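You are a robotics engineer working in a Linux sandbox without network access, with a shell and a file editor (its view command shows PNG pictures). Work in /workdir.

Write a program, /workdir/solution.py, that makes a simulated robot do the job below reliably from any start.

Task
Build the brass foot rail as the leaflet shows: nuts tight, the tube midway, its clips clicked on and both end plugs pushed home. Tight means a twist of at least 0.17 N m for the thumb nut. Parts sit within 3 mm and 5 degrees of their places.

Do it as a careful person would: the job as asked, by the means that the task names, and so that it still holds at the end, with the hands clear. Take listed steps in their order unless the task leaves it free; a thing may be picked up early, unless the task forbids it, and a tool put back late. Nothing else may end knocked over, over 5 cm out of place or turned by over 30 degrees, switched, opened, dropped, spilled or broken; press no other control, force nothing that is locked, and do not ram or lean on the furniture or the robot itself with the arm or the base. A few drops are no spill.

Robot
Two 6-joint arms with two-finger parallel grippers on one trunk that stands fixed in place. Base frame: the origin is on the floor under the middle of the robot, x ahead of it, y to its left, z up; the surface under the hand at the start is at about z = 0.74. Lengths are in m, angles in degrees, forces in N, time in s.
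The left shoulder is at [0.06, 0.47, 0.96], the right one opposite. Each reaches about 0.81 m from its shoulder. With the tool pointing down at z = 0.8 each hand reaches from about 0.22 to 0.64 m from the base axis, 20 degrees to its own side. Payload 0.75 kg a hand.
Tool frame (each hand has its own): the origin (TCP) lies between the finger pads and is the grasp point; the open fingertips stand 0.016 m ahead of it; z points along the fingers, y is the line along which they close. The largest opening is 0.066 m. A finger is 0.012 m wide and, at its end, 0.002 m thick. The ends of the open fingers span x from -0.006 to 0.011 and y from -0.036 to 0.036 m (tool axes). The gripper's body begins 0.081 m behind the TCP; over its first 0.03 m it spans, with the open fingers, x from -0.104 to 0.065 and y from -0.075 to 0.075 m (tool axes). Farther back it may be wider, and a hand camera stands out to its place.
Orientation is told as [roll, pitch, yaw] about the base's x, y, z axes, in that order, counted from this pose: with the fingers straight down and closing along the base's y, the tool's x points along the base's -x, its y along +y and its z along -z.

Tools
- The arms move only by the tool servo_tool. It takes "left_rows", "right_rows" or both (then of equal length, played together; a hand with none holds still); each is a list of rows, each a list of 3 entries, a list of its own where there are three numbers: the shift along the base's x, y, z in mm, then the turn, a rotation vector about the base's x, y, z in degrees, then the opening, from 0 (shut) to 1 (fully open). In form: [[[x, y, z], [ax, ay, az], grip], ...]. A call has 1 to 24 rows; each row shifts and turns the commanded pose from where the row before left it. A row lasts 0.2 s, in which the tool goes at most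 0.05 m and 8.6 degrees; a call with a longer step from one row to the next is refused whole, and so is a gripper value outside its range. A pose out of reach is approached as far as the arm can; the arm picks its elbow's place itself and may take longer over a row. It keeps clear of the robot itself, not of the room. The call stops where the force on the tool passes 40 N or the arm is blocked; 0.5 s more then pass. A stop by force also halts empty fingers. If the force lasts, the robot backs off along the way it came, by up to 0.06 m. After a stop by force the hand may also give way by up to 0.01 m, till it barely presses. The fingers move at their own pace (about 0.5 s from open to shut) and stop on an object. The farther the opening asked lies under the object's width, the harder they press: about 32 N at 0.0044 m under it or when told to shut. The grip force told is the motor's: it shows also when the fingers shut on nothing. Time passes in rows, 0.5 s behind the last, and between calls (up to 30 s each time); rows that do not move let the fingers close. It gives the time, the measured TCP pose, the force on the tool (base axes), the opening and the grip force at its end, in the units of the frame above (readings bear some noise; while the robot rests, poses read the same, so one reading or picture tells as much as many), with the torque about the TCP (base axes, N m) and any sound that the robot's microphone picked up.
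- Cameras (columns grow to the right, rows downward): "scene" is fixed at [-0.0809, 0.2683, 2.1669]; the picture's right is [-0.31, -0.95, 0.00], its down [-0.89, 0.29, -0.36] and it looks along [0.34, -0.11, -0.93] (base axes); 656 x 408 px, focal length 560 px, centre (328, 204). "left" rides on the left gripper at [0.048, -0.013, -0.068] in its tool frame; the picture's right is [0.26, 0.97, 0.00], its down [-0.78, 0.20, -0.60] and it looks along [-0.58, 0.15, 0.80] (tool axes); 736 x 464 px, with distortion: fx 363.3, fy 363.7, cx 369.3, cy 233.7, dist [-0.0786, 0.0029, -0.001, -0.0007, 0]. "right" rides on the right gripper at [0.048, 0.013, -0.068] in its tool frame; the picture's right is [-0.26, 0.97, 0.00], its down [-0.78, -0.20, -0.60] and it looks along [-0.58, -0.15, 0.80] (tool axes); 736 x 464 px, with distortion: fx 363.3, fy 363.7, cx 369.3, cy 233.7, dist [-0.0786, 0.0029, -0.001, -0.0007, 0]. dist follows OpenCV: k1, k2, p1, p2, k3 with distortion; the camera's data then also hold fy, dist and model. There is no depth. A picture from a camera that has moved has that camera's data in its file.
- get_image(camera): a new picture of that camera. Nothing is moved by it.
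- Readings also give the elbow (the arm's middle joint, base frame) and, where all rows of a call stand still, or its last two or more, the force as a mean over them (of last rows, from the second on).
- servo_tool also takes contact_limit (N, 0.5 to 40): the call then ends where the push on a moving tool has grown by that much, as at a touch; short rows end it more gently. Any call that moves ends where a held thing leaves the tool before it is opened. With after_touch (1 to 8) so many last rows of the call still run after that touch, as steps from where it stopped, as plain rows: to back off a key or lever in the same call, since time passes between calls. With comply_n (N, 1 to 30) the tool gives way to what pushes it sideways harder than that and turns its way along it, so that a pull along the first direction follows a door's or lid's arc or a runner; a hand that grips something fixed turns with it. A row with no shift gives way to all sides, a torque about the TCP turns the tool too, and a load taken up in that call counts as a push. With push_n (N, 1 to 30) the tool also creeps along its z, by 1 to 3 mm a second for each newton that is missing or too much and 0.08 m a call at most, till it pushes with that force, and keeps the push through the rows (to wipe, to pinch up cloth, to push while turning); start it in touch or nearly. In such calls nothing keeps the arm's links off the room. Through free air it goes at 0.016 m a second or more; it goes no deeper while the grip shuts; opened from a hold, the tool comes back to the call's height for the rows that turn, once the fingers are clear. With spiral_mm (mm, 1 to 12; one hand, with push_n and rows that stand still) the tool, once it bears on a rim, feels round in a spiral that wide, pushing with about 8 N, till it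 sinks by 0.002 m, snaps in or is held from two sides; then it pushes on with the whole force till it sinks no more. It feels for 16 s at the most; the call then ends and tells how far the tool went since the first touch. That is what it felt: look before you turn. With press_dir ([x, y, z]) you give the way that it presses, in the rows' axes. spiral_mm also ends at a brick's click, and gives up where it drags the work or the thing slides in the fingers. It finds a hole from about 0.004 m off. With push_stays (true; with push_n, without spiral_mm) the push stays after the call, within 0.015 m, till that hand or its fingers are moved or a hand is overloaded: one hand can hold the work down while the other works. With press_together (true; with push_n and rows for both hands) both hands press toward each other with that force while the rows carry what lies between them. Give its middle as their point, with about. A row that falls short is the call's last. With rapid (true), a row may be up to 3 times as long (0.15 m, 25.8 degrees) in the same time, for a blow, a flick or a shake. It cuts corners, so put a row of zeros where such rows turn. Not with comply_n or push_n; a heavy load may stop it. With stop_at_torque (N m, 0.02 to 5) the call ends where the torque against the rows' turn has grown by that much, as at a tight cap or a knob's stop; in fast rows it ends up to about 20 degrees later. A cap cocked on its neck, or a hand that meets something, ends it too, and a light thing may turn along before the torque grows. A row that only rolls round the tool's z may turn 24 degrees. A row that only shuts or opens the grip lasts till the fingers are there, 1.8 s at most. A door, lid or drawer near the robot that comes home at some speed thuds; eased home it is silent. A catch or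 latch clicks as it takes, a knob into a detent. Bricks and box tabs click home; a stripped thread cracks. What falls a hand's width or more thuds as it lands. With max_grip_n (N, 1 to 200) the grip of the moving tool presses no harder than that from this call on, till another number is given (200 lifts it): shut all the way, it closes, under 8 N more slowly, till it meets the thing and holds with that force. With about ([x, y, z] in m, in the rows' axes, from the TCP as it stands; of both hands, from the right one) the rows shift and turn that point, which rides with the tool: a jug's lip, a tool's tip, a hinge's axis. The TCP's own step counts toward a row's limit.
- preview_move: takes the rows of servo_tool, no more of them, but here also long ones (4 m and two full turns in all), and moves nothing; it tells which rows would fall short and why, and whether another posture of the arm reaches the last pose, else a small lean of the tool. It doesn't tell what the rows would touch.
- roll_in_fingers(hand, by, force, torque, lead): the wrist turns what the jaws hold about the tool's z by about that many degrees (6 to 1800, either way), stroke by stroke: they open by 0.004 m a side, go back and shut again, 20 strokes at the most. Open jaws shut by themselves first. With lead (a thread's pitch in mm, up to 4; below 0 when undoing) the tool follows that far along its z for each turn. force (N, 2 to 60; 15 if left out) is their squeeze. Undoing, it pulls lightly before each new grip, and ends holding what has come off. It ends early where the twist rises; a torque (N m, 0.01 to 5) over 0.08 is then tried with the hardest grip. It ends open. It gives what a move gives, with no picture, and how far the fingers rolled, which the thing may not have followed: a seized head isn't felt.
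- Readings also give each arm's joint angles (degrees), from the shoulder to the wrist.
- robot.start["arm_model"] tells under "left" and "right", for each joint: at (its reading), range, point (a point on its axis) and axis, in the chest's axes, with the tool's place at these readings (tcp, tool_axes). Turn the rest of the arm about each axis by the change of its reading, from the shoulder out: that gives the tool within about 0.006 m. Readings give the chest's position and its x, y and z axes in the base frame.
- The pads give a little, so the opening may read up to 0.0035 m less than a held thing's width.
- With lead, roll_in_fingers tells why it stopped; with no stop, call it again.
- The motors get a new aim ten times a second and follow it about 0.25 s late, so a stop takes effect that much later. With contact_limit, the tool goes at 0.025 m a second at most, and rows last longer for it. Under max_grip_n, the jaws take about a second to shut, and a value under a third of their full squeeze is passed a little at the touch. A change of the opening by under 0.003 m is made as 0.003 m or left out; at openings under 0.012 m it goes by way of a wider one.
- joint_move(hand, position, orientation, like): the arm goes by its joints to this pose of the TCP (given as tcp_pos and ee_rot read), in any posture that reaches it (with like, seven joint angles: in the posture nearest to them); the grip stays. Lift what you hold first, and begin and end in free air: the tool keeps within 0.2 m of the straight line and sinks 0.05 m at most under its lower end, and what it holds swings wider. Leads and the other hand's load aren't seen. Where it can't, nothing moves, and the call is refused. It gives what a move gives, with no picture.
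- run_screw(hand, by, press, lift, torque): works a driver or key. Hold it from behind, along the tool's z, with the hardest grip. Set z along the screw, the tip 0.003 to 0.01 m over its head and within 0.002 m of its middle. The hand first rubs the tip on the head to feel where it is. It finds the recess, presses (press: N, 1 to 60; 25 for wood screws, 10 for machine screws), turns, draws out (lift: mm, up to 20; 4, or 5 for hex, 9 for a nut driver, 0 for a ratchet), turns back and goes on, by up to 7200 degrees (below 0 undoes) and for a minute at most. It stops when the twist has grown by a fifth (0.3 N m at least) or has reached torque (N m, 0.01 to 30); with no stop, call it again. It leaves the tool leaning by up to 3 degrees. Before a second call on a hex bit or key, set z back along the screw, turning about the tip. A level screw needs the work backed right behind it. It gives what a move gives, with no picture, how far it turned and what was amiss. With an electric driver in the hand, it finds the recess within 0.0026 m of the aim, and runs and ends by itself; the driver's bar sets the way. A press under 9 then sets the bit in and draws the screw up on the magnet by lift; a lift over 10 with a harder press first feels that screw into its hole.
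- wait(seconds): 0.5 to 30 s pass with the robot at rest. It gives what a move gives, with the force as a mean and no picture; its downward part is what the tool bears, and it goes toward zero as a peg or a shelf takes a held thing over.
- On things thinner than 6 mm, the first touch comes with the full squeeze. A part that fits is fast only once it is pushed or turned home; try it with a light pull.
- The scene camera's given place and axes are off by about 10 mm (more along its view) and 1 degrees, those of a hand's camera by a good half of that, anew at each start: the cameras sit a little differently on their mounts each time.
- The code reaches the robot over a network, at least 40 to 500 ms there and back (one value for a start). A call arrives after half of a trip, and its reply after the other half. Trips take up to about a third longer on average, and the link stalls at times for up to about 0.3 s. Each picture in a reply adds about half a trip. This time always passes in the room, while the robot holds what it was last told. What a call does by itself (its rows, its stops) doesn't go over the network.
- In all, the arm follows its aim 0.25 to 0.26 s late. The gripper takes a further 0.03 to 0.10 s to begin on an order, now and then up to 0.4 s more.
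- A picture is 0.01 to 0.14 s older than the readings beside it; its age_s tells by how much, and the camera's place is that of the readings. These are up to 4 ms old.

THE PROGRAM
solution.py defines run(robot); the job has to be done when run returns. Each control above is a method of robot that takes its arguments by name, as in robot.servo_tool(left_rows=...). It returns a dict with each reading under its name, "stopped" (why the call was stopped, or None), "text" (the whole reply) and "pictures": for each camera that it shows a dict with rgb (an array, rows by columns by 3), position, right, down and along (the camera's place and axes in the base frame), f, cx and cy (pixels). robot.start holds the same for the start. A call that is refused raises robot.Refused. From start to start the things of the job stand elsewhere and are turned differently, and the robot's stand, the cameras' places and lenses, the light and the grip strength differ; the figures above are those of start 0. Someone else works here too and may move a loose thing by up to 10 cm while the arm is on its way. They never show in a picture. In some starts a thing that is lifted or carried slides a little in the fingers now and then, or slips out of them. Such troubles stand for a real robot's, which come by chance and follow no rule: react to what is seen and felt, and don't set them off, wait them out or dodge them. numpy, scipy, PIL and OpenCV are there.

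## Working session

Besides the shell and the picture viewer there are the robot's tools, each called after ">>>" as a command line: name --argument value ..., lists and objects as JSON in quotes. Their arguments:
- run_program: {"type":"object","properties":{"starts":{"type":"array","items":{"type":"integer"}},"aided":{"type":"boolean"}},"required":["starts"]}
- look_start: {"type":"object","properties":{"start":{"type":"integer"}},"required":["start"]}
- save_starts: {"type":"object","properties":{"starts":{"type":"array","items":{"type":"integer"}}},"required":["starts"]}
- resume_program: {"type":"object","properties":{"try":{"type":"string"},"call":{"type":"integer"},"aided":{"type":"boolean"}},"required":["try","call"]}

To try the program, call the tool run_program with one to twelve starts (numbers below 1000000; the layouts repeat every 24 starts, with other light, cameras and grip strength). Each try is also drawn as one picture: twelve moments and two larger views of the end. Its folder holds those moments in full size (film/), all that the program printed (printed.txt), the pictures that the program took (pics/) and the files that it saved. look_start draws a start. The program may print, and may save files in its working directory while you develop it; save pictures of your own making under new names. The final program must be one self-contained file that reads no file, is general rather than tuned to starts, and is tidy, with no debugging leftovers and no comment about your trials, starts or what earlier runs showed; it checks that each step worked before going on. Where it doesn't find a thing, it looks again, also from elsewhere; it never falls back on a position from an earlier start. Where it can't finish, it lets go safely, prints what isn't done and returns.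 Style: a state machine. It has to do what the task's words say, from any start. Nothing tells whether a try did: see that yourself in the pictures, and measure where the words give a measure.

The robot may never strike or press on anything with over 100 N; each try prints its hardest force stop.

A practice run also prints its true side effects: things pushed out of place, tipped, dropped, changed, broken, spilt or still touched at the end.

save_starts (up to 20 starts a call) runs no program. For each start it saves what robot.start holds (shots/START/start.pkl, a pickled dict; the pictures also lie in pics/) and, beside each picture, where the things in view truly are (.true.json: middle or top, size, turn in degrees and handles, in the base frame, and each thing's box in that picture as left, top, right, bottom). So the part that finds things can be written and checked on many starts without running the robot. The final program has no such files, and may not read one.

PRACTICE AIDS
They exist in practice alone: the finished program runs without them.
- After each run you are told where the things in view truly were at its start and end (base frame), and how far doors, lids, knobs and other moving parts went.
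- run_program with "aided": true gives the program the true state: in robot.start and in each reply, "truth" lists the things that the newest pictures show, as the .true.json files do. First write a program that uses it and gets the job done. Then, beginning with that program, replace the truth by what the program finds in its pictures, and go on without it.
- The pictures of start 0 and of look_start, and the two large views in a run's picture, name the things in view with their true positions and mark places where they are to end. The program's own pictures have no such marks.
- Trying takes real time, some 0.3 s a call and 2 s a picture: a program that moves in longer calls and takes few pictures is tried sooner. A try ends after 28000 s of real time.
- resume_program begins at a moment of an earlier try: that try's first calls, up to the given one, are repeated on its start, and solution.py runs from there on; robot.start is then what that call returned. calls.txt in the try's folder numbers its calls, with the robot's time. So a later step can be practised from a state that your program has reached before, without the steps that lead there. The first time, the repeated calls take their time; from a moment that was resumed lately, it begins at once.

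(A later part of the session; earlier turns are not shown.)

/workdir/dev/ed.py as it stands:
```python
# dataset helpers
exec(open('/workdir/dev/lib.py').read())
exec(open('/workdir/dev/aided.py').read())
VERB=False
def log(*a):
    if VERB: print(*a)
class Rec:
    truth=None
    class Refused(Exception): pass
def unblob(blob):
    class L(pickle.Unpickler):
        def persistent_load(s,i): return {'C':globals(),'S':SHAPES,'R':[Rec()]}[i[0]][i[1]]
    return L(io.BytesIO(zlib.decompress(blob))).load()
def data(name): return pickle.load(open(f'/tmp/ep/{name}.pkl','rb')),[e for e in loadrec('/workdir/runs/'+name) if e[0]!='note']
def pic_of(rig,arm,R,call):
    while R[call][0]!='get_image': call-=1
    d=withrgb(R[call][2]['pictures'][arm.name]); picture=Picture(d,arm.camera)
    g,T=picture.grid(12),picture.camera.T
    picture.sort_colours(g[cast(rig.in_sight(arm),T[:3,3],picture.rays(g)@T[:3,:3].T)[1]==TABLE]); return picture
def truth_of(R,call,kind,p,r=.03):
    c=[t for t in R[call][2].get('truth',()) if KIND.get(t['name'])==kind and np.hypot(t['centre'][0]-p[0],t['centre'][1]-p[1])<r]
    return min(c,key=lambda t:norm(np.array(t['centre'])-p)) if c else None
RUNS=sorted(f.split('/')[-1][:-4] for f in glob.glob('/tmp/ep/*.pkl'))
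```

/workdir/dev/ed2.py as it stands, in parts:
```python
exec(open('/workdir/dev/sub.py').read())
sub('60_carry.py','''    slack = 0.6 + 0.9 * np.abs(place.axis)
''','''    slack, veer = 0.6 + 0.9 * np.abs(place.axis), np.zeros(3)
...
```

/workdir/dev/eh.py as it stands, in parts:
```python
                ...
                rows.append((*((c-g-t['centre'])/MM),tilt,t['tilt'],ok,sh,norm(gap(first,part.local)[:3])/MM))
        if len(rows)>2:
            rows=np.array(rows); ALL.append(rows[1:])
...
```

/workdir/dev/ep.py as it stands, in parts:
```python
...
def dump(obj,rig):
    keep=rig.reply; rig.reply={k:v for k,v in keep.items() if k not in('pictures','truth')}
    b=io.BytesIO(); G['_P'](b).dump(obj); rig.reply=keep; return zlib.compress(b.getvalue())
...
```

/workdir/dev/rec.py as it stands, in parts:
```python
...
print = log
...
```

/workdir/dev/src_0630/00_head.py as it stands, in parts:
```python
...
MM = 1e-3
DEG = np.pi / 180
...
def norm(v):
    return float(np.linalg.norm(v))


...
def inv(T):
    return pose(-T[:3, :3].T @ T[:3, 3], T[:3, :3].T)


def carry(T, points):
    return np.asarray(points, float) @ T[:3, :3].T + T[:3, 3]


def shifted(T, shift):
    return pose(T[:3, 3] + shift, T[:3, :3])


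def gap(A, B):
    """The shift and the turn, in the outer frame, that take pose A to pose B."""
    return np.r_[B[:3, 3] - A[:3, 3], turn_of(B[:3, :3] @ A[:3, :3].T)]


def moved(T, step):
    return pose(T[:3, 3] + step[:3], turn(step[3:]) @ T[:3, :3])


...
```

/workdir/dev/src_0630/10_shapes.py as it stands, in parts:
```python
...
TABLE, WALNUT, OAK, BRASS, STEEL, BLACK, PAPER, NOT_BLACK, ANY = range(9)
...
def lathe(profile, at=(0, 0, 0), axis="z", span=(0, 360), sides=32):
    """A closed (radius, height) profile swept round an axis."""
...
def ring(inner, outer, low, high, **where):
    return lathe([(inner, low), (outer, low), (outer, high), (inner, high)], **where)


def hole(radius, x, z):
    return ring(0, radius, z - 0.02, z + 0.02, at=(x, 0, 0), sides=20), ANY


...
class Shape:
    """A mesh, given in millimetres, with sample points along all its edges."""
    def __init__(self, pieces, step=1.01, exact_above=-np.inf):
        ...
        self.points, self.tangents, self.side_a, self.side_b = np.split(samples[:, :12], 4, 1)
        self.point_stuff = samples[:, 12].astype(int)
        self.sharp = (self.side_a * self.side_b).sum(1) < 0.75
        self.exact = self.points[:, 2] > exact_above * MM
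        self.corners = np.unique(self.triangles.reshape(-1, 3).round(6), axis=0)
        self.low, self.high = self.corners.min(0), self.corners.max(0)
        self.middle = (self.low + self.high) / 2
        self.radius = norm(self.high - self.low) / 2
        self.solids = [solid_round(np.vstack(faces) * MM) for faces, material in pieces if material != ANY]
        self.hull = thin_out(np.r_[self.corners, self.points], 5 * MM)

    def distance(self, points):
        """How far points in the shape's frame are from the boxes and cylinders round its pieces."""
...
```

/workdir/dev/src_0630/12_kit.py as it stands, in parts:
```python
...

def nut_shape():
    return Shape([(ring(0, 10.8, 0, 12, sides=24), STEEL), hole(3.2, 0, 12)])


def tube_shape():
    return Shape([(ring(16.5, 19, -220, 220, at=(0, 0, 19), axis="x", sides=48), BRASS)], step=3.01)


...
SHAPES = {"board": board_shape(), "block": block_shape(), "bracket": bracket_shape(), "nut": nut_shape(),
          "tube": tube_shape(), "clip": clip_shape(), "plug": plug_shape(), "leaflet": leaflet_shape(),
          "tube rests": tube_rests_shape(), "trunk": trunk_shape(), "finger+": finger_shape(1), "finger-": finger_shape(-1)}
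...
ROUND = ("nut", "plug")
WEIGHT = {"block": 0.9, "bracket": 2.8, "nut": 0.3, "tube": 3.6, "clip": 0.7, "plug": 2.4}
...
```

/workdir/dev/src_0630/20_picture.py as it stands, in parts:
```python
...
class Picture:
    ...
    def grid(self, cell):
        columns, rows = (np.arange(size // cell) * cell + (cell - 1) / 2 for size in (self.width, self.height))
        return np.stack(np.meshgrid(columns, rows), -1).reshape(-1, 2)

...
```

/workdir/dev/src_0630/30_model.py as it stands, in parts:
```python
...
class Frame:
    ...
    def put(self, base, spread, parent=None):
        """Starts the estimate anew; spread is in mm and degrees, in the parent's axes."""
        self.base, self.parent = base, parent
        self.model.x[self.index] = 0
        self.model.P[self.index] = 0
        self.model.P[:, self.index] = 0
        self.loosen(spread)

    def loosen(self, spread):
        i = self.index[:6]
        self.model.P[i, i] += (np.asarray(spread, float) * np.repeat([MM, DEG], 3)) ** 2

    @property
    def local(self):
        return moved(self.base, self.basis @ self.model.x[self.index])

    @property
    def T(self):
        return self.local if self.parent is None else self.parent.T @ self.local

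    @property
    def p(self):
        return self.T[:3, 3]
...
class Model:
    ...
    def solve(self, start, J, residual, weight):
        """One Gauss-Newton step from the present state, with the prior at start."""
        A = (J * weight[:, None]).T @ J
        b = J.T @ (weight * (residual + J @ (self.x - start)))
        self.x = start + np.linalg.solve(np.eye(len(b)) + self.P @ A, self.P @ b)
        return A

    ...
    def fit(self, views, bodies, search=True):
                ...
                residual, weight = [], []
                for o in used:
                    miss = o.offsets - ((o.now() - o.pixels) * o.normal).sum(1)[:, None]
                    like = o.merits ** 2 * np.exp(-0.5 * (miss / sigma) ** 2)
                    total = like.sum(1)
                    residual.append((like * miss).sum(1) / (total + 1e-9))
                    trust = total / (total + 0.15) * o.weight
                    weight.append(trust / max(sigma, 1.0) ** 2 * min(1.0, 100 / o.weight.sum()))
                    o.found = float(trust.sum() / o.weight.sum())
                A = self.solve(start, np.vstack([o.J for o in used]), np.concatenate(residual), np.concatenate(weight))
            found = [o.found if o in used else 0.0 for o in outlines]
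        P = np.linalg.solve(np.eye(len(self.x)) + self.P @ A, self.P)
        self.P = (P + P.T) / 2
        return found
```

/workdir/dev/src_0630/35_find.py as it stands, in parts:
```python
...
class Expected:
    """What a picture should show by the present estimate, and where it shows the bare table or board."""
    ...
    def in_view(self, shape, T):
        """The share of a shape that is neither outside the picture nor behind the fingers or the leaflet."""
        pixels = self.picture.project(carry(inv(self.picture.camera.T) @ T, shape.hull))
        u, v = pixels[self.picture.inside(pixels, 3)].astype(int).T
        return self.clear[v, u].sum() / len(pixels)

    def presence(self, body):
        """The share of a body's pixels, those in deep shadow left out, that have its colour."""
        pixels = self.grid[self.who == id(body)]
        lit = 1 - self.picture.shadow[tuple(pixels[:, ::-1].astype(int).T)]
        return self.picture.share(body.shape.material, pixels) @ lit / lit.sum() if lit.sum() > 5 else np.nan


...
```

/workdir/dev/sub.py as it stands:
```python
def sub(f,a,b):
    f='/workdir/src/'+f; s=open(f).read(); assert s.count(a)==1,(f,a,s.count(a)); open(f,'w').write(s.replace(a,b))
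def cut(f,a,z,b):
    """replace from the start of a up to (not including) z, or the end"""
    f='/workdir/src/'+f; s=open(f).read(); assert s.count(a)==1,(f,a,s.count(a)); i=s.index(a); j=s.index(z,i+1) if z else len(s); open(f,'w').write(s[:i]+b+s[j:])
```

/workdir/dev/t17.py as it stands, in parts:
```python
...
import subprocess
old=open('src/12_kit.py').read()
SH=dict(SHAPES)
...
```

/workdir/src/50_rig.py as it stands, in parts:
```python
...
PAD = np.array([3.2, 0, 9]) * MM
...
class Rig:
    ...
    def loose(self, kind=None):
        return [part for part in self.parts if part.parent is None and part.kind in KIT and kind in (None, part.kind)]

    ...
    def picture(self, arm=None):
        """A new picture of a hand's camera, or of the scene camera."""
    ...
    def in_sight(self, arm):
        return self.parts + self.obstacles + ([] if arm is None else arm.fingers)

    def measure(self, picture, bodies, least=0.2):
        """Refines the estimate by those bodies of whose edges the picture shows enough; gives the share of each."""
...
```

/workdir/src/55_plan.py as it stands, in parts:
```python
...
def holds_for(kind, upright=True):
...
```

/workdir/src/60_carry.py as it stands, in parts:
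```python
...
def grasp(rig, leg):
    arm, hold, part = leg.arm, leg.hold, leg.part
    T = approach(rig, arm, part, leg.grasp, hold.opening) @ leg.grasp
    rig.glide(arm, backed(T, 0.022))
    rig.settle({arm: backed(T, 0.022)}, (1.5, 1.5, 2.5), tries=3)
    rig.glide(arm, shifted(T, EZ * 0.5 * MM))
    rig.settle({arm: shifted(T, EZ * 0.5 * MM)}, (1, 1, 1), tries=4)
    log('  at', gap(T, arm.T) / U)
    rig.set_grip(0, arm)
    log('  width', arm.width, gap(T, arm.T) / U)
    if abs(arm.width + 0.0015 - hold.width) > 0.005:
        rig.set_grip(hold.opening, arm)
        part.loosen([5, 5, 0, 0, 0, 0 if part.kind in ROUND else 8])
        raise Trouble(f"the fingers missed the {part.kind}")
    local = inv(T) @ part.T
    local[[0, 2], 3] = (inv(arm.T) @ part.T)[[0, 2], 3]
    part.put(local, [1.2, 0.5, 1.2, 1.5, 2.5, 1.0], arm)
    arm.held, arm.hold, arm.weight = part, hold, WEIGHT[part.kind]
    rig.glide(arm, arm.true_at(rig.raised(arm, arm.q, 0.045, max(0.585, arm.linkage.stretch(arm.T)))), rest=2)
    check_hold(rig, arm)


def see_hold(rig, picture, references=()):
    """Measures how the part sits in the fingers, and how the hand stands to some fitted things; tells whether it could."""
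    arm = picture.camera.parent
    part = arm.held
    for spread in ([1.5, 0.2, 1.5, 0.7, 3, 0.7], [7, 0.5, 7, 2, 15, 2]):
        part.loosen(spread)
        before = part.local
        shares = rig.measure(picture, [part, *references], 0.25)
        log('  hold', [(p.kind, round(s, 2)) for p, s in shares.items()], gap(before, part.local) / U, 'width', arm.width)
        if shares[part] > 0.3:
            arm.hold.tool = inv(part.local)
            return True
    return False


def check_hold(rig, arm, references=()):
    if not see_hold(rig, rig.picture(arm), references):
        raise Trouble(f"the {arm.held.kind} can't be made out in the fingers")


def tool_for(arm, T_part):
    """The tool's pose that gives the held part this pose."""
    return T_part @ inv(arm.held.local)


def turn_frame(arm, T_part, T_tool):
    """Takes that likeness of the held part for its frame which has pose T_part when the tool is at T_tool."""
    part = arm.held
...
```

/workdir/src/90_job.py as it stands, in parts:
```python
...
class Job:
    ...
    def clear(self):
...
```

```bash
cd /workdir; cp -r src dev/src_0900; python3 - <<'E'
exec(open('dev/sub.py').read())
cut('60_carry.py','def see_hold(','def check_hold(','''def see_hold(rig, picture, references=()):
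    """Measures how the part sits in the fingers, and how the hand stands to some fitted things; tells whether it could.

    That the part has slid a little, or far, is believed only where it explains the picture clearly better.
    """
    arm, model = picture.camera.parent, rig.model
    part, x, P, trials = arm.held, model.x, model.P, []
    before = part.local
    for slide, sink, tip, doubt in ((0.2, 0, 0.2, 0), (1.5, 1.5, 3, 0.1), (2.5, 6, 10, 0.15)):
        model.x, model.P = x.copy(), P.copy()
        part.loosen([slide, slide / 5, slide, tip / 4, tip, tip / 4])
        part.loosen_along(arm.T[2, :3] * [1, 0, 1] * sink)
        share = rig.measure(picture, [part, *references], 0.25)[part]
        log('    trial', slide, round(share, 2), gap(before, part.local) / U)
        if not trials or part.shape.distance(carry(inv(part.local), [PAD]))[0] < arm.hold.clearance + 5 * MM:
            trials.append((share - doubt, share, model.x, model.P))
        if sink and max(trial[0] for trial in trials) > 0.75 * part.merit:
            break
    _, share, model.x, model.P = max(trials, key=lambda trial: trial[0])
    log('  hold', part.kind, round(share, 2), gap(before, part.local) / U, 'width', arm.width)
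    part.share = share
    if share > 0.27:
        arm.hold.tool, part.merit = inv(part.local), max(share, 0.45)
    return share > 0.27


''')
sub('60_carry.py','''    part.put(local, [1.2, 0.5, 1.2, 1.5, 2.5, 1.0], arm)
    arm.held, arm.hold, arm.weight = part, hold, WEIGHT[part.kind]
''','''    part.put(local, [0.8, 0.3, 0.8, 0.5, 0.7, 0.5], arm)
    arm.held, arm.hold, arm.weight, part.merit = part, hold, WEIGHT[part.kind], 0.55
''')
sub('30_model.py','''    @property
    def local(self):
        return moved(self.base''','''    def loosen_along(self, shift):
        self.model.P[np.ix_(self.index[:3], self.index[:3])] += np.outer(shift, shift) * MM ** 2

    @property
    def local(self):
        return moved(self.base''')
E
sed -i 's/< arm.hold.clearance + 5 \* MM/< 3 * MM/' src/60_carry.py
python3 - <<'E'
exec(open('/workdir/dev/lib.py').read())
for k in ('block','bracket','clip','plug','nut'):
    print(k,sorted({round(SHAPES[k].distance(carry(h.tool,[PAD]))[0]/MM,1) for h in holds_for(k)}),[ (np.round(m/MM),np.round(h/MM),a) for m,h,a in SHAPES[k].solids][:3])
E
cat > /tmp/vA.py <<'E'
def reset_hold(rig,arm):
    part=arm.held; part.merit=.55
    part.put(part.base,[0.8, 0.3, 0.8, 0.5, 0.7, 0.5],arm)
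E
mk(){ cat /tmp/vA.py > /tmp/v$1.py; echo "_s=Shape($2); _s.solids=SHAPES['nut'].solids; SHAPES['nut']=_s" >> /tmp/v$1.py; }
mk B "[(ring(0,10.8,11.98,12.01,sides=24),STEEL),(ring(0,10.8,0,11.98,sides=24),ANY),hole(3.2,0,12)]"
mk C "[(ring(0,10.3,11.98,12.01,sides=24),STEEL),(lathe([(0,0),(10.4,0),(11,1.5),(11,10.5),(10.3,11.98),(0,11.98)],sides=24),ANY),hole(3.4,0,12)]"
mk D "[(ring(0,10.8,11.98,12.01,sides=24),STEEL),(lathe([(0,0),(10.8,0),(11.1,1.5),(11.1,10.5),(10.8,11.98),(0,11.98)],sides=24),ANY),hole(3.5,0,12)]"
export OMP_NUM_THREADS=1 OPENBLAS_NUM_THREADS=1; sed -i "s/        if len(rows)>2:/        if len(rows)>2 and np.abs(np.array(rows)[:,2]).max()<40:/" dev/eh.py
for v in A B C D; do echo $v; done | xargs -P2 -I{} sh -c 'python3 dev/eh.py nut /tmp/v{}.py > /tmp/o{} 2>&1'; for v in A B C D; do echo $v; grep -E "^n |  33 |  24 |  12 |-46|-40|NO" /tmp/o$v; done
```

```text
block [np.float64(-8.1)] [(array([0., 0., 9.]), array([70., 25.,  9.]), None)]
bracket [np.float64(-2.9)] [(array([0., 0., 2.]), array([64., 20.,  2.]), None), (array([ 0.,  0., 17.]), array([16., 16., 12.]), 2), (array([ 0.,  0., 40.]), array([12., 24., 12.]), None)]
clip [np.float64(-7.6), np.float64(-6.4), np.float64(-6.2), np.float64(-4.7), np.float64(-4.3), np.float64(-2.9), np.float64(-1.4), np.float64(-0.9)] [(array([ 0.,  0., 22.]), array([12., 25., 12.]), None), (array([  0., -26.,   9.]), array([7., 2., 9.]), None), (array([ 0., 26.,  9.]), array([7., 2., 9.]), None)]
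plug [np.float64(-14.0)] [(array([ 0.,  0., 22.]), array([19., 19., 22.]), 2)]
nut [np.float64(-3.5)] [(array([0., 0., 6.]), array([11., 11.,  6.]), 2)]
A
 0 233 nut l  24 | t1/1 s0.68 |  0.5 -0.4  0.8 t3/3 s0.55 |  0.2  0.3  1.1 t2/2 s0.47 J0.9 
 1 487 nut l  12 | t0/0 s0.51 |  0.7 -0.4  0.9 t9/10 s0.40 |  1.5  0.6  1.2 t9/9 s0.38 J0.9 
10 313 nut r  33 | t1/1 s0.59 |  0.4 -1.0  1.5 t3/3 s0.77 | -0.1 -1.2  1.7 t2/0 s0.71 J1.7 
10 669 nut l -46 | t0/0 s0.41 | -0.1 -0.7  0.1 t3/3 s0.46 | -0.1 -0.3 -0.7 t18/19 s0.35 J1.2 
10 758 nut l -40 | t0/0 s0.40 |  0.8 -0.4 -0.6 t0/0 s0.50 |  1.2  0.1 -0.6 t0/0 s0.42 J1.0 
13 529 nut l  12 | t0/0 s0.63 |  0.1 -0.7  1.7 t2/1 s0.56 |  0.5 -1.0  0.9 t3/2 s0.52 J0.2 
 2 502 nut l  12 | t1/1 s0.47 | -1.9  0.8 -0.5 t9/7 s0.55 | -1.9  0.7 -0.5 t11/9 s0.53 J1.0 
 4 273 nut r  33 | t0/0 s0.72 |  0.7 -0.9  1.8 t1/4 s0.71 |  0.7 -1.0  2.2 t2/8 s0.76 J2.2 
n 124 median [ 0.4  -0.07 -0.52] sd [1.01 0.58 0.93] tilt rms 1.41 share 0.53 p10 0.44
n 32 median [ 0.49 -0.09 -0.48] sd [1.   0.54 0.81] tilt rms 1.08 share 0.54 p10 0.46
B
 0 233 nut l  24 | t1/1 s0.68 |  0.8 -0.4  1.5 t2/3 s0.53 |  0.5  0.2  2.0 t2/2 s0.46 J0.9 
 1 487 nut l  12 | t1/0 s0.65 |  0.7 -0.5  1.0 t9/10 s0.59 |  1.5  0.4  1.5 t8/9 s0.57 J1.2 
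10 313 nut r  33 | t1/1 s0.62 |  0.5 -1.1  1.8 t1/3 s0.72 | -0.0 -1.4  1.8 t1/0 s0.67 J2.2 
10 669 nut l -46 | t0/0 s0.72 |  0.2 -0.3  0.1 t3/3 s0.70 |  0.1 -0.1 -0.7 t18/19 s0.56 J1.8 
10 758 nut l -40 | t0/0 s0.70 |  1.0 -0.2 -0.6 t0/0 s0.74 |  1.3  0.3 -0.6 t0/0 s0.72 J1.6 
13 529 nut l  12 | t1/0 s0.75 |  0.0 -0.7  1.7 t2/1 s0.74 |  0.5 -1.1  0.9 t3/2 s0.72 J0.4 
 2 502 nut l  12 | t1/1 s0.66 | -2.1  0.5  0.7 t7/7 s0.68 | -2.1  0.4  1.0 t8/9 s0.67 J1.4 
 4 273 nut r  33 | t0/0 s0.73 |  0.7 -0.9  1.9 t1/4 s0.71 |  0.7 -1.0  2.2 t2/8 s0.73 J2.1 
n 124 median [ 0.41  0.02 -0.42] sd [1.06 0.55 0.96] tilt rms 1.63 share 0.70 p10 0.61
n 32 median [ 0.61  0.02 -0.44] sd [1.04 0.52 0.87] tilt rms 1.46 share 0.71 p10 0.64
C
 0 233 nut l  24 | t1/1 s0.65 |  0.6 -0.3  1.9 t2/3 s0.49 |  0.3  0.4  2.5 t1/2 s0.47 J1.1 
 1 487 nut l  12 | t1/0 s0.61 |  1.1 -0.3  2.6 t9/10 s0.63 |  1.8  0.4  3.0 t9/9 s0.63 J2.8 
10 313 nut r  33 | t0/1 s0.62 |  0.4 -0.9  2.0 t3/3 s0.63 | -0.1 -1.0  1.9 t3/0 s0.66 J2.8 
10 669 nut l -46 | t0/0 s0.71 | -0.6 -0.4  0.1 t3/3 s0.71 | -0.7 -0.4 -0.8 t18/19 s0.54 J1.1 
10 758 nut l -40 | t0/0 s0.70 | -0.6 -0.4 -0.2 t0/0 s0.71 | -0.6  0.1 -0.1 t1/0 s0.69 J0.8 
13 529 nut l  12 | t0/0 s0.80 |  0.5 -1.1  3.3 t1/1 s0.71 |  0.9 -1.5  2.5 t2/2 s0.70 J1.6 
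 2 502 nut l  12 | t3/1 s0.60 | -2.1  0.4  2.4 t6/7 s0.74 | -2.1  0.4  2.5 t9/9 s0.73 J3.1 
 4 273 nut r  33 | t1/0 s0.74 |  0.8 -0.7  2.8 t4/4 s0.64 |  0.6 -0.8  3.6 t8/8 s0.67 J2.6 
n 124 median [-0.62  0.01  1.65] sd [0.95 0.94 1.02] tilt rms 1.37 share 0.72 p10 0.64
n 32 median [-0.6  -0.09  1.62] sd [0.97 0.89 0.89] tilt rms 1.55 share 0.73 p10 0.64
D
 0 233 nut l  24 | t1/1 s0.66 |  0.8 -0.4  1.2 t2/3 s0.54 |  0.5  0.3  1.7 t2/2 s0.50 J0.9 
 1 487 nut l  12 | t1/0 s0.70 |  0.7 -0.4  0.7 t8/10 s0.65 |  1.5  0.4  1.1 t8/9 s0.64 J1.0 
10 313 nut r  33 | t1/1 s0.64 |  0.5 -1.0  1.4 t2/3 s0.71 | -0.0 -1.3  1.4 t2/0 s0.64 J2.0 
10 669 nut l -46 | t0/0 s0.72 |  0.2 -0.3  0.0 t3/3 s0.72 |  0.3 -0.2 -0.7 t18/19 s0.57 J1.8 
10 758 nut l -40 | t0/0 s0.72 |  0.9 -0.2 -0.6 t0/0 s0.74 |  1.4  0.3 -0.6 t0/0 s0.73 J1.5 
13 529 nut l  12 | t1/0 s0.76 |  0.0 -0.6  1.5 t2/1 s0.76 |  0.4 -0.9  0.6 t3/2 s0.73 J0.3 
 2 502 nut l  12 | t2/1 s0.68 | -2.1  0.6  0.4 t6/7 s0.68 | -2.1  0.5  0.5 t8/9 s0.66 J1.2 
 4 273 nut r  33 | t0/0 s0.72 |  0.8 -0.9  1.7 t2/4 s0.70 |  0.8 -0.8  1.9 t5/8 s0.69 J1.9 
n 124 median [ 0.41  0.01 -0.46] sd [1.06 0.52 0.85] tilt rms 1.42 share 0.71 p10 0.62
n 32 median [ 0.61 -0.04 -0.53] sd [1.04 0.5  0.78] tilt rms 1.44 share 0.72 p10 0.64
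```

```bash
cd /workdir; python3 - <<'E'
exec(open('dev/sub.py').read())
cut('12_kit.py','def nut_shape','def tube_shape','''def nut_shape():
    """Its knurled wall mirrors what is round it, so only its faces have a colour of their own."""
    wall = [(0, 0.02), (10.85, 0.02), (11.1, 1.5), (11.1, 10.5), (10.85, 11.98), (0, 11.98)]
    return Shape([(ring(0, 10.85, z, z + 0.02, sides=24), STEEL) for z in (11.98, 0)] + [(lathe(wall, sides=24), ANY), hole(3.5, 0, 12)])


''')
sub('10_shapes.py',"for faces, material in pieces if material != ANY]","for faces, _ in pieces if np.ptp(np.vstack(faces)[:, 2]) > 0.1]")
sub('35_find.py',"pixels = self.grid[self.who == id(body)]","pixels = self.grid[(self.who == id(body)) & (self.stuff == body.shape.material)]")
sub('60_carry.py',"[0.8, 0.3, 0.8, 0.5, 0.7, 0.5]","[0.6, 0.3, 0.6, 0.5, 0.7, 0.5]")
sub('60_carry.py',"((0.2, 0, 0.2, 0),","((0.15, 0, 0.2, 0),")
E
sed -i 's/0.8, 0.3, 0.8/0.6, 0.3, 0.6/' /tmp/vA.py
cat > dev/eo.py <<'E'
# eo.py: share / presence / weakest direction of loose parts in recorded looks; also after shifting them on purpose
exec(open('/workdir/dev/ed.py').read())
rng=np.random.default_rng(0); out=[]
part_no=int(sys.argv[1])
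for name in RUNS[part_no::2]:
    D,R=data(name); tb=np.r_[pickle.load(open('/workdir/dev/boards_true.pkl','rb'))[int(name.split('start')[1])%24],0]
    obs=[e for e in D if e['what']=='observe' and e['call']>26]
    for e in obs[:34]:
        rig,arm,_=unblob(e['blob']); pic=pic_of(rig,arm,R,e['call']); g=np.r_[(rig.board.p-tb)[:2],0]
        ex=Expected(pic,rig.in_sight(arm)); shown=[p for p in rig.loose() if p.kind!='tube' and ex.in_view(p.shape,p.T)>.3]
        if not shown: continue
        target=min(shown,key=lambda p:norm(p.p-arm.p))
        if norm(target.p-arm.p)>.12: target=None
        x,P=rig.model.x.copy(),rig.model.P.copy()
        for neg in (0,1,2) if target else (0,):
            rig.model.x,rig.model.P=x.copy(),P.copy()
            if neg:
                base=target.base; a=rng.uniform(0,6.3); d=rng.uniform(.02,.06)
                sh=np.array([np.cos(a),np.sin(a),0])*d if neg==1 or target.kind in ROUND else target.T[:3,0]*d*rng.choice([-1,1])
                target.base=shifted(base,sh)
            bodies=[target] if neg else shown
            FOUND.clear() if 'FOUND' in globals() else None
            shares=rig.measure(pic,[rig.board]+bodies,.25); ex=Expected(pic,rig.in_sight(arm))
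            for p in bodies:
                c=carry(p.T,p.shape.middle); t=truth_of(R,e['call'],p.kind,c-g,.2)
                err=norm((c-g-t['centre'])[:2])/MM if t else 999
                v=pic.camera.p-c
                out.append((name[9:],e['call'],p.kind,p is target,neg,err,shares[p],ex.presence(p),ex.in_view(p.shape,p.T),np.arcsin(v[2]/norm(v))/DEG,norm(v),getattr(p,'weakest',-1),p.T[2,2]))
            if neg: target.base=base
pickle.dump(out,open(f'/tmp/eo{part_no}.pkl','wb'))
E
python3 - <<'E'
exec(open('/workdir/dev/sub.py').read())
sub('30_model.py',"""                    o.found = float(trust.sum() / o.weight.sum())
""","""                    o.found = float(trust.sum() / o.weight.sum())
                    o.body.weakest = float(np.linalg.eigvals(np.linalg.solve((o.normal.T * o.weight) @ o.normal + np.eye(2), (o.normal.T * trust) @ o.normal + .4*np.eye(2))).real.min())
""")
E
export OMP_NUM_THREADS=1 OPENBLAS_NUM_THREADS=1; time (python3 dev/eo.py 0 & python3 dev/eo.py 1; wait)
cat > /tmp/a.py <<'E'
import pickle,numpy as np
np.set_printoptions(suppress=True,precision=2,linewidth=200)
O=pickle.load(open('/tmp/eo0.pkl','rb'))+pickle.load(open('/tmp/eo1.pkl','rb'))
for k in ('block','bracket','nut','clip','plug'):
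    for lab,f in (('target ok',lambda o:o[3] and o[5]<5),('target bad',lambda o:o[3] and o[5]>=5),('other ok',lambda o:not o[3] and o[5]<6)):
        X=np.array([(o[6],o[7],o[11],o[6]+np.nan_to_num(o[7],nan=.7)) for o in O if o[2]==k and f(o) and o[8]>.7])
        if len(X): print(k,lab.ljust(10),len(X),*[n+str(np.nanpercentile(X[:,i],[0,5,50] if 'ok' in lab else [50,90,100])) for i,n in enumerate(('sh','pres','weak','sum'))])
for o in O:
    if o[3] and (o[5]>=5 and o[6]>.28 or o[5]<5 and (o[6]<.42 or o[7]<.5)): print(*[round(float(v),2) if isinstance(v,(float,np.floating)) else v for v in o])
E
python3 /tmp/a.py
```

```text
block target ok  11 sh[0.72 0.73 0.77] pres[0.98 0.99 1.  ] weak[0.68 0.69 0.75] sum[1.72 1.73 1.76]
block target bad 33 sh[0.32 0.71 0.85] pres[0.73 0.99 1.  ] weak[0.03 0.68 0.8 ] sum[1.14 1.71 1.84]
block other ok   9 sh[0.69 0.7  0.76] pres[0.97 0.97 1.  ] weak[0.62 0.63 0.74] sum[1.69 1.69 1.75]
bracket target ok  30 sh[0.31 0.61 0.71] pres[0.9  0.93 0.96] weak[0.19 0.54 0.69] sum[1.25 1.54 1.67]
bracket target bad 68 sh[0.18 0.41 0.7 ] pres[0.54 0.82 0.96] weak[0.07 0.28 0.68] sum[0.74 1.25 1.65]
bracket other ok   28 sh[0.56 0.6  0.72] pres[0.69 0.8  0.94] weak[0.48 0.57 0.69] sum[1.26 1.42 1.67]
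nut target ok  51 sh[0.   0.38 0.67] pres[0.11 0.16 0.98] weak[-1.    0.32  0.63] sum[0.49 0.56 1.65]
nut target bad 121 sh[0.05 0.57 0.76] pres[0.   0.89 1.  ] weak[0.03 0.53 0.73] sum[0.06 1.27 1.75]
nut other ok   95 sh[0.   0.   0.74] pres[0.44 0.72 0.96] weak[-1.   -1.    0.67] sum[0.7  0.7  1.67]
clip target ok  12 sh[0.56 0.59 0.69] pres[0.89 0.93 0.97] weak[0.55 0.57 0.66] sum[1.52 1.54 1.66]
clip target bad 33 sh[0.04 0.72 0.77] pres[0.04 0.97 0.98] weak[0.03 0.65 0.73] sum[0.11 1.69 1.74]
clip other ok   55 sh[0.   0.34 0.69] pres[0.35 0.5  0.9 ] weak[-1.    0.26  0.65] sum[0.7  0.74 1.59]
plug target ok  12 sh[0.65 0.66 0.69] pres[0.95 0.96 0.97] weak[0.56 0.59 0.62] sum[1.61 1.62 1.66]
plug target bad 31 sh[0.05 0.69 0.73] pres[0.27 0.97 0.99] weak[0.03 0.65 0.68] sum[0.34 1.67 1.72]
plug other ok   70 sh[0.   0.48 0.69] pres[0.63 0.78 0.92] weak[-1.    0.3   0.64] sum[0.7  1.33 1.6 ]
0 27 block True 1 24.61 0.39 1.0 0.39 53.2 0.16 0.06 1.0
0 27 block True 2 24.11 0.39 1.0 0.39 53.24 0.16 0.06 1.0
0 48 block True 1 37.63 0.32 0.87 1.0 46.3 0.17 0.03 1.0
0 48 block True 2 41.79 0.48 0.9 0.68 71.47 0.13 0.05 1.0
10 43 block True 1 18.38 0.56 1.0 0.65 74.1 0.14 0.05 1.0
10 43 block True 2 48.06 0.32 0.82 1.0 52.37 0.17 0.02 1.0
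10 58 block True 2 44.3 0.54 1.0 0.51 52.13 0.1 0.17 1.0
10 186 nut True 2 56.78 0.83 nan 0.23 43.12 0.17 0.45 1.0
10 742 nut True 0 16.12 0.29 0.54 1.0 47.19 0.17 0.24 1.0
13 48 block True 2 53.28 0.55 1.0 0.44 81.77 0.13 0.03 1.0
13 60 nut True 0 1.01 0.0 nan 1.0 36.24 0.18 -1 1.0
13 67 block True 1 5.51 0.82 1.0 0.65 41.95 0.13 0.81 1.0
13 67 block True 2 31.55 0.57 1.0 0.51 52.99 0.11 0.14 1.0
13 91 block True 2 34.42 0.48 1.0 0.54 79.95 0.13 0.03 1.0
13 145 bracket True 1 4.32 0.31 0.93 0.95 50.61 0.13 0.19 1.0
13 186 bracket True 2 20.01 0.34 0.79 0.91 58.58 0.14 0.12 1.0
2 52 block True 2 51.88 0.36 1.0 0.42 48.02 0.18 0.01 1.0
2 75 block True 1 16.51 0.6 0.94 0.79 64.49 0.15 0.09 1.0
2 75 block True 2 23.06 0.56 0.92 0.85 62.25 0.15 0.07 1.0
2 96 bracket True 2 15.74 0.31 0.78 0.94 45.87 0.14 0.07 1.0
4 61 block True 2 58.77 0.43 1.0 0.37 78.39 0.13 0.02 1.0
4 77 block True 2 33.8 0.43 0.92 0.95 39.49 0.16 0.08 1.0
4 98 block True 2 50.1 0.52 1.0 0.42 71.12 0.13 0.02 1.0
4 350 nut True 0 2.1 0.41 0.18 1.0 39.28 0.13 0.35 1.0
4 355 nut True 0 2.56 0.38 0.11 1.0 32.44 0.14 0.33 1.0
4 360 nut True 0 2.71 0.39 0.15 1.0 38.76 0.14 0.36 1.0
4 364 nut True 0 1.67 0.32 0.49 1.0 30.27 0.13 0.3 1.0
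4 369 nut True 0 2.99 0.4 0.13 1.0 33.46 0.13 0.38 1.0
4 373 nut True 0 2.82 0.38 0.6 1.0 35.12 0.13 0.31 1.0
7 41 block True 0 135.69 0.82 1.0 0.68 70.29 0.13 0.8 1.0
7 41 block True 1 137.49 0.82 1.0 0.68 70.24 0.13 0.8 1.0
7 41 block True 2 91.69 0.37 0.84 1.0 54.13 0.16 0.02 1.0
7 68 block True 0 135.5 0.71 1.0 0.71 67.93 0.13 0.68 1.0
7 68 block True 2 161.1 0.49 0.99 0.56 57.0 0.14 0.01 1.0
7 95 bracket True 0 135.2 0.7 0.95 0.99 57.46 0.13 0.68 1.0
7 95 bracket True 2 119.8 0.29 0.69 0.91 57.05 0.13 0.11 1.0
7 115 bracket True 0 135.4 0.58 0.94 1.0 70.35 0.14 0.53 1.0
7 129 bracket True 0 135.75 0.69 0.96 0.96 75.86 0.13 0.62 1.0
7 158 nut True 0 135.54 0.63 0.99 1.0 69.62 0.14 0.6 1.0
7 257 nut True 0 135.14 0.76 0.99 1.0 81.59 0.13 0.72 1.0
7 737 nut True 0 135.48 0.51 0.97 1.0 28.86 0.13 0.38 1.0
7 759 nut True 0 137.12 0.58 1.0 1.0 71.86 0.13 0.53 1.0
7 759 nut True 2 139.97 0.59 1.0 1.0 71.88 0.13 0.54 1.0
7 1022 nut True 2 49.01 0.82 nan 0.0 53.3 0.16 0.58 1.0
7 1024 nut True 0 135.47 0.57 1.0 1.0 58.06 0.14 0.52 1.0
7 1039 nut True 0 135.9 0.72 0.97 1.0 60.92 0.13 0.69 1.0
7 1039 nut True 1 192.08 0.29 nan 0.16 47.48 0.16 0.1 1.0
7 1200 clip True 0 13.34 0.74 0.97 1.0 67.51 0.13 0.7 1.0
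7 1219 clip True 0 135.26 0.69 0.96 1.0 55.3 0.13 0.63 1.0
7 1256 clip True 0 134.5 0.73 0.98 1.0 71.8 0.15 0.67 1.0
7 1270 clip True 0 135.34 0.77 0.97 1.0 66.93 0.13 0.73 1.0
7 1302 plug True 0 136.84 0.64 0.97 1.0 59.2 0.14 0.58 1.0
7 1333 plug True 0 135.77 0.61 0.97 1.0 59.5 0.14 0.57 1.0
7 1351 plug True 0 135.89 0.69 0.96 1.0 61.86 0.14 0.68 1.0
1 38 block True 1 25.55 0.51 0.83 0.85 47.16 0.14 0.05 1.0
1 38 block True 2 16.97 0.52 0.87 0.86 46.04 0.14 0.03 1.0
1 52 block True 2 43.89 0.47 0.83 0.48 83.14 0.12 0.03 1.0
1 71 block True 2 53.6 0.28 0.87 1.0 28.78 0.19 0.05 1.0
1 92 block True 2 38.98 0.42 0.73 0.99 82.83 0.13 0.01 1.0
11 41 block True 0 5.67 0.7 1.0 0.76 74.99 0.14 0.68 1.0
11 41 block True 2 23.18 0.42 0.84 0.96 81.47 0.14 0.08 1.0
11 69 block True 0 5.6 0.85 0.99 0.77 78.88 0.15 0.79 1.0
11 69 block True 2 33.48 0.64 1.0 0.58 81.48 0.15 0.02 1.0
11 131 bracket True 2 19.41 0.29 0.73 0.92 71.87 0.14 0.08 1.0
11 547 nut True 2 69.72 0.86 nan 0.0 32.44 0.19 0.55 1.0
11 794 plug True 1 5.04 0.68 0.98 1.0 67.59 0.15 0.62 1.0
19 41 block True 0 55.39 0.37 0.64 0.69 70.29 0.14 0.03 1.0
19 60 block True 0 55.33 0.35 0.67 0.64 62.23 0.13 0.05 1.0
19 60 block True 2 80.81 0.29 0.61 0.79 53.32 0.15 0.06 1.0
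19 76 block True 0 52.53 0.32 0.55 0.68 82.73 0.14 0.01 1.0
19 105 block True 2 54.0 0.46 1.0 0.43 83.14 0.12 0.05 1.0
19 122 block True 1 29.04 0.4 0.95 0.93 32.11 0.16 0.08 1.0
3 27 block True 0 5.47 0.72 1.0 0.62 59.16 0.14 0.61 1.0
3 27 block True 2 32.92 0.4 0.71 0.85 71.92 0.13 0.01 1.0
3 54 block True 0 6.03 0.81 1.0 0.72 81.35 0.14 0.8 1.0
3 54 block True 2 49.41 0.51 1.0 0.48 64.79 0.15 0.01 1.0
3 105 bracket True 0 5.19 0.68 0.95 1.0 78.44 0.15 0.64 1.0
5 27 block True 2 53.37 0.36 0.6 0.99 78.34 0.13 0.01 1.0
5 50 block True 1 22.72 0.56 1.0 0.59 79.3 0.13 0.11 1.0
5 50 block True 2 45.28 0.47 1.0 0.49 82.84 0.13 0.03 1.0
9 43 block True 0 94.49 0.73 1.0 0.54 55.85 0.16 0.66 1.0
9 43 block True 2 120.41 0.43 0.78 0.67 64.23 0.15 0.08 1.0
9 69 block True 0 189.81 0.76 0.99 0.7 70.65 0.14 0.75 1.0
9 69 block True 1 161.94 0.55 1.0 0.56 82.69 0.13 0.05 1.0
9 69 block True 2 153.59 0.53 1.0 0.51 85.76 0.13 0.03 1.0
9 93 bracket True 0 187.3 0.64 0.94 1.0 70.8 0.15 0.58 1.0
9 111 bracket True 0 191.72 0.64 0.87 1.0 59.72 0.15 0.63 1.0
9 124 nut True 0 144.8 0.68 0.9 1.0 43.46 0.19 0.41 1.0
9 131 bracket True 0 51.33 0.65 0.96 1.0 72.04 0.14 0.63 1.0
9 155 nut True 0 173.38 0.72 1.0 1.0 69.92 0.15 0.69 1.0
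9 224 nut True 0 189.84 0.68 1.0 1.0 69.9 0.15 0.64 1.0
9 306 nut True 0 147.51 0.57 0.64 1.0 59.79 0.14 0.51 1.0
9 310 nut True 0 147.71 0.6 0.89 1.0 70.6 0.14 0.56 1.0
9 314 nut True 0 57.17 0.76 0.99 1.0 83.74 0.14 0.72 1.0
9 398 nut True 0 164.8 0.59 0.69 1.0 58.43 0.14 0.53 1.0
9 504 clip True 0 192.15 0.73 0.98 1.0 70.03 0.14 0.66 1.0
9 524 clip True 0 186.52 0.64 0.97 1.0 68.83 0.15 0.6 1.0
9 559 clip True 0 191.03 0.67 0.97 1.0 59.51 0.16 0.63 1.0
9 593 plug True 0 190.32 0.69 0.98 1.0 60.49 0.15 0.64 1.0
9 627 plug True 0 187.13 0.73 0.99 1.0 71.43 0.15 0.65 1.0
9 643 plug True 0 132.13 0.73 0.96 1.0 70.57 0.15 0.66 1.0
9 643 plug True 2 133.78 0.73 0.96 1.0 70.57 0.15 0.66 1.0
real	1m10.663s
user	2m13.707s
sys	0m1.960s
```

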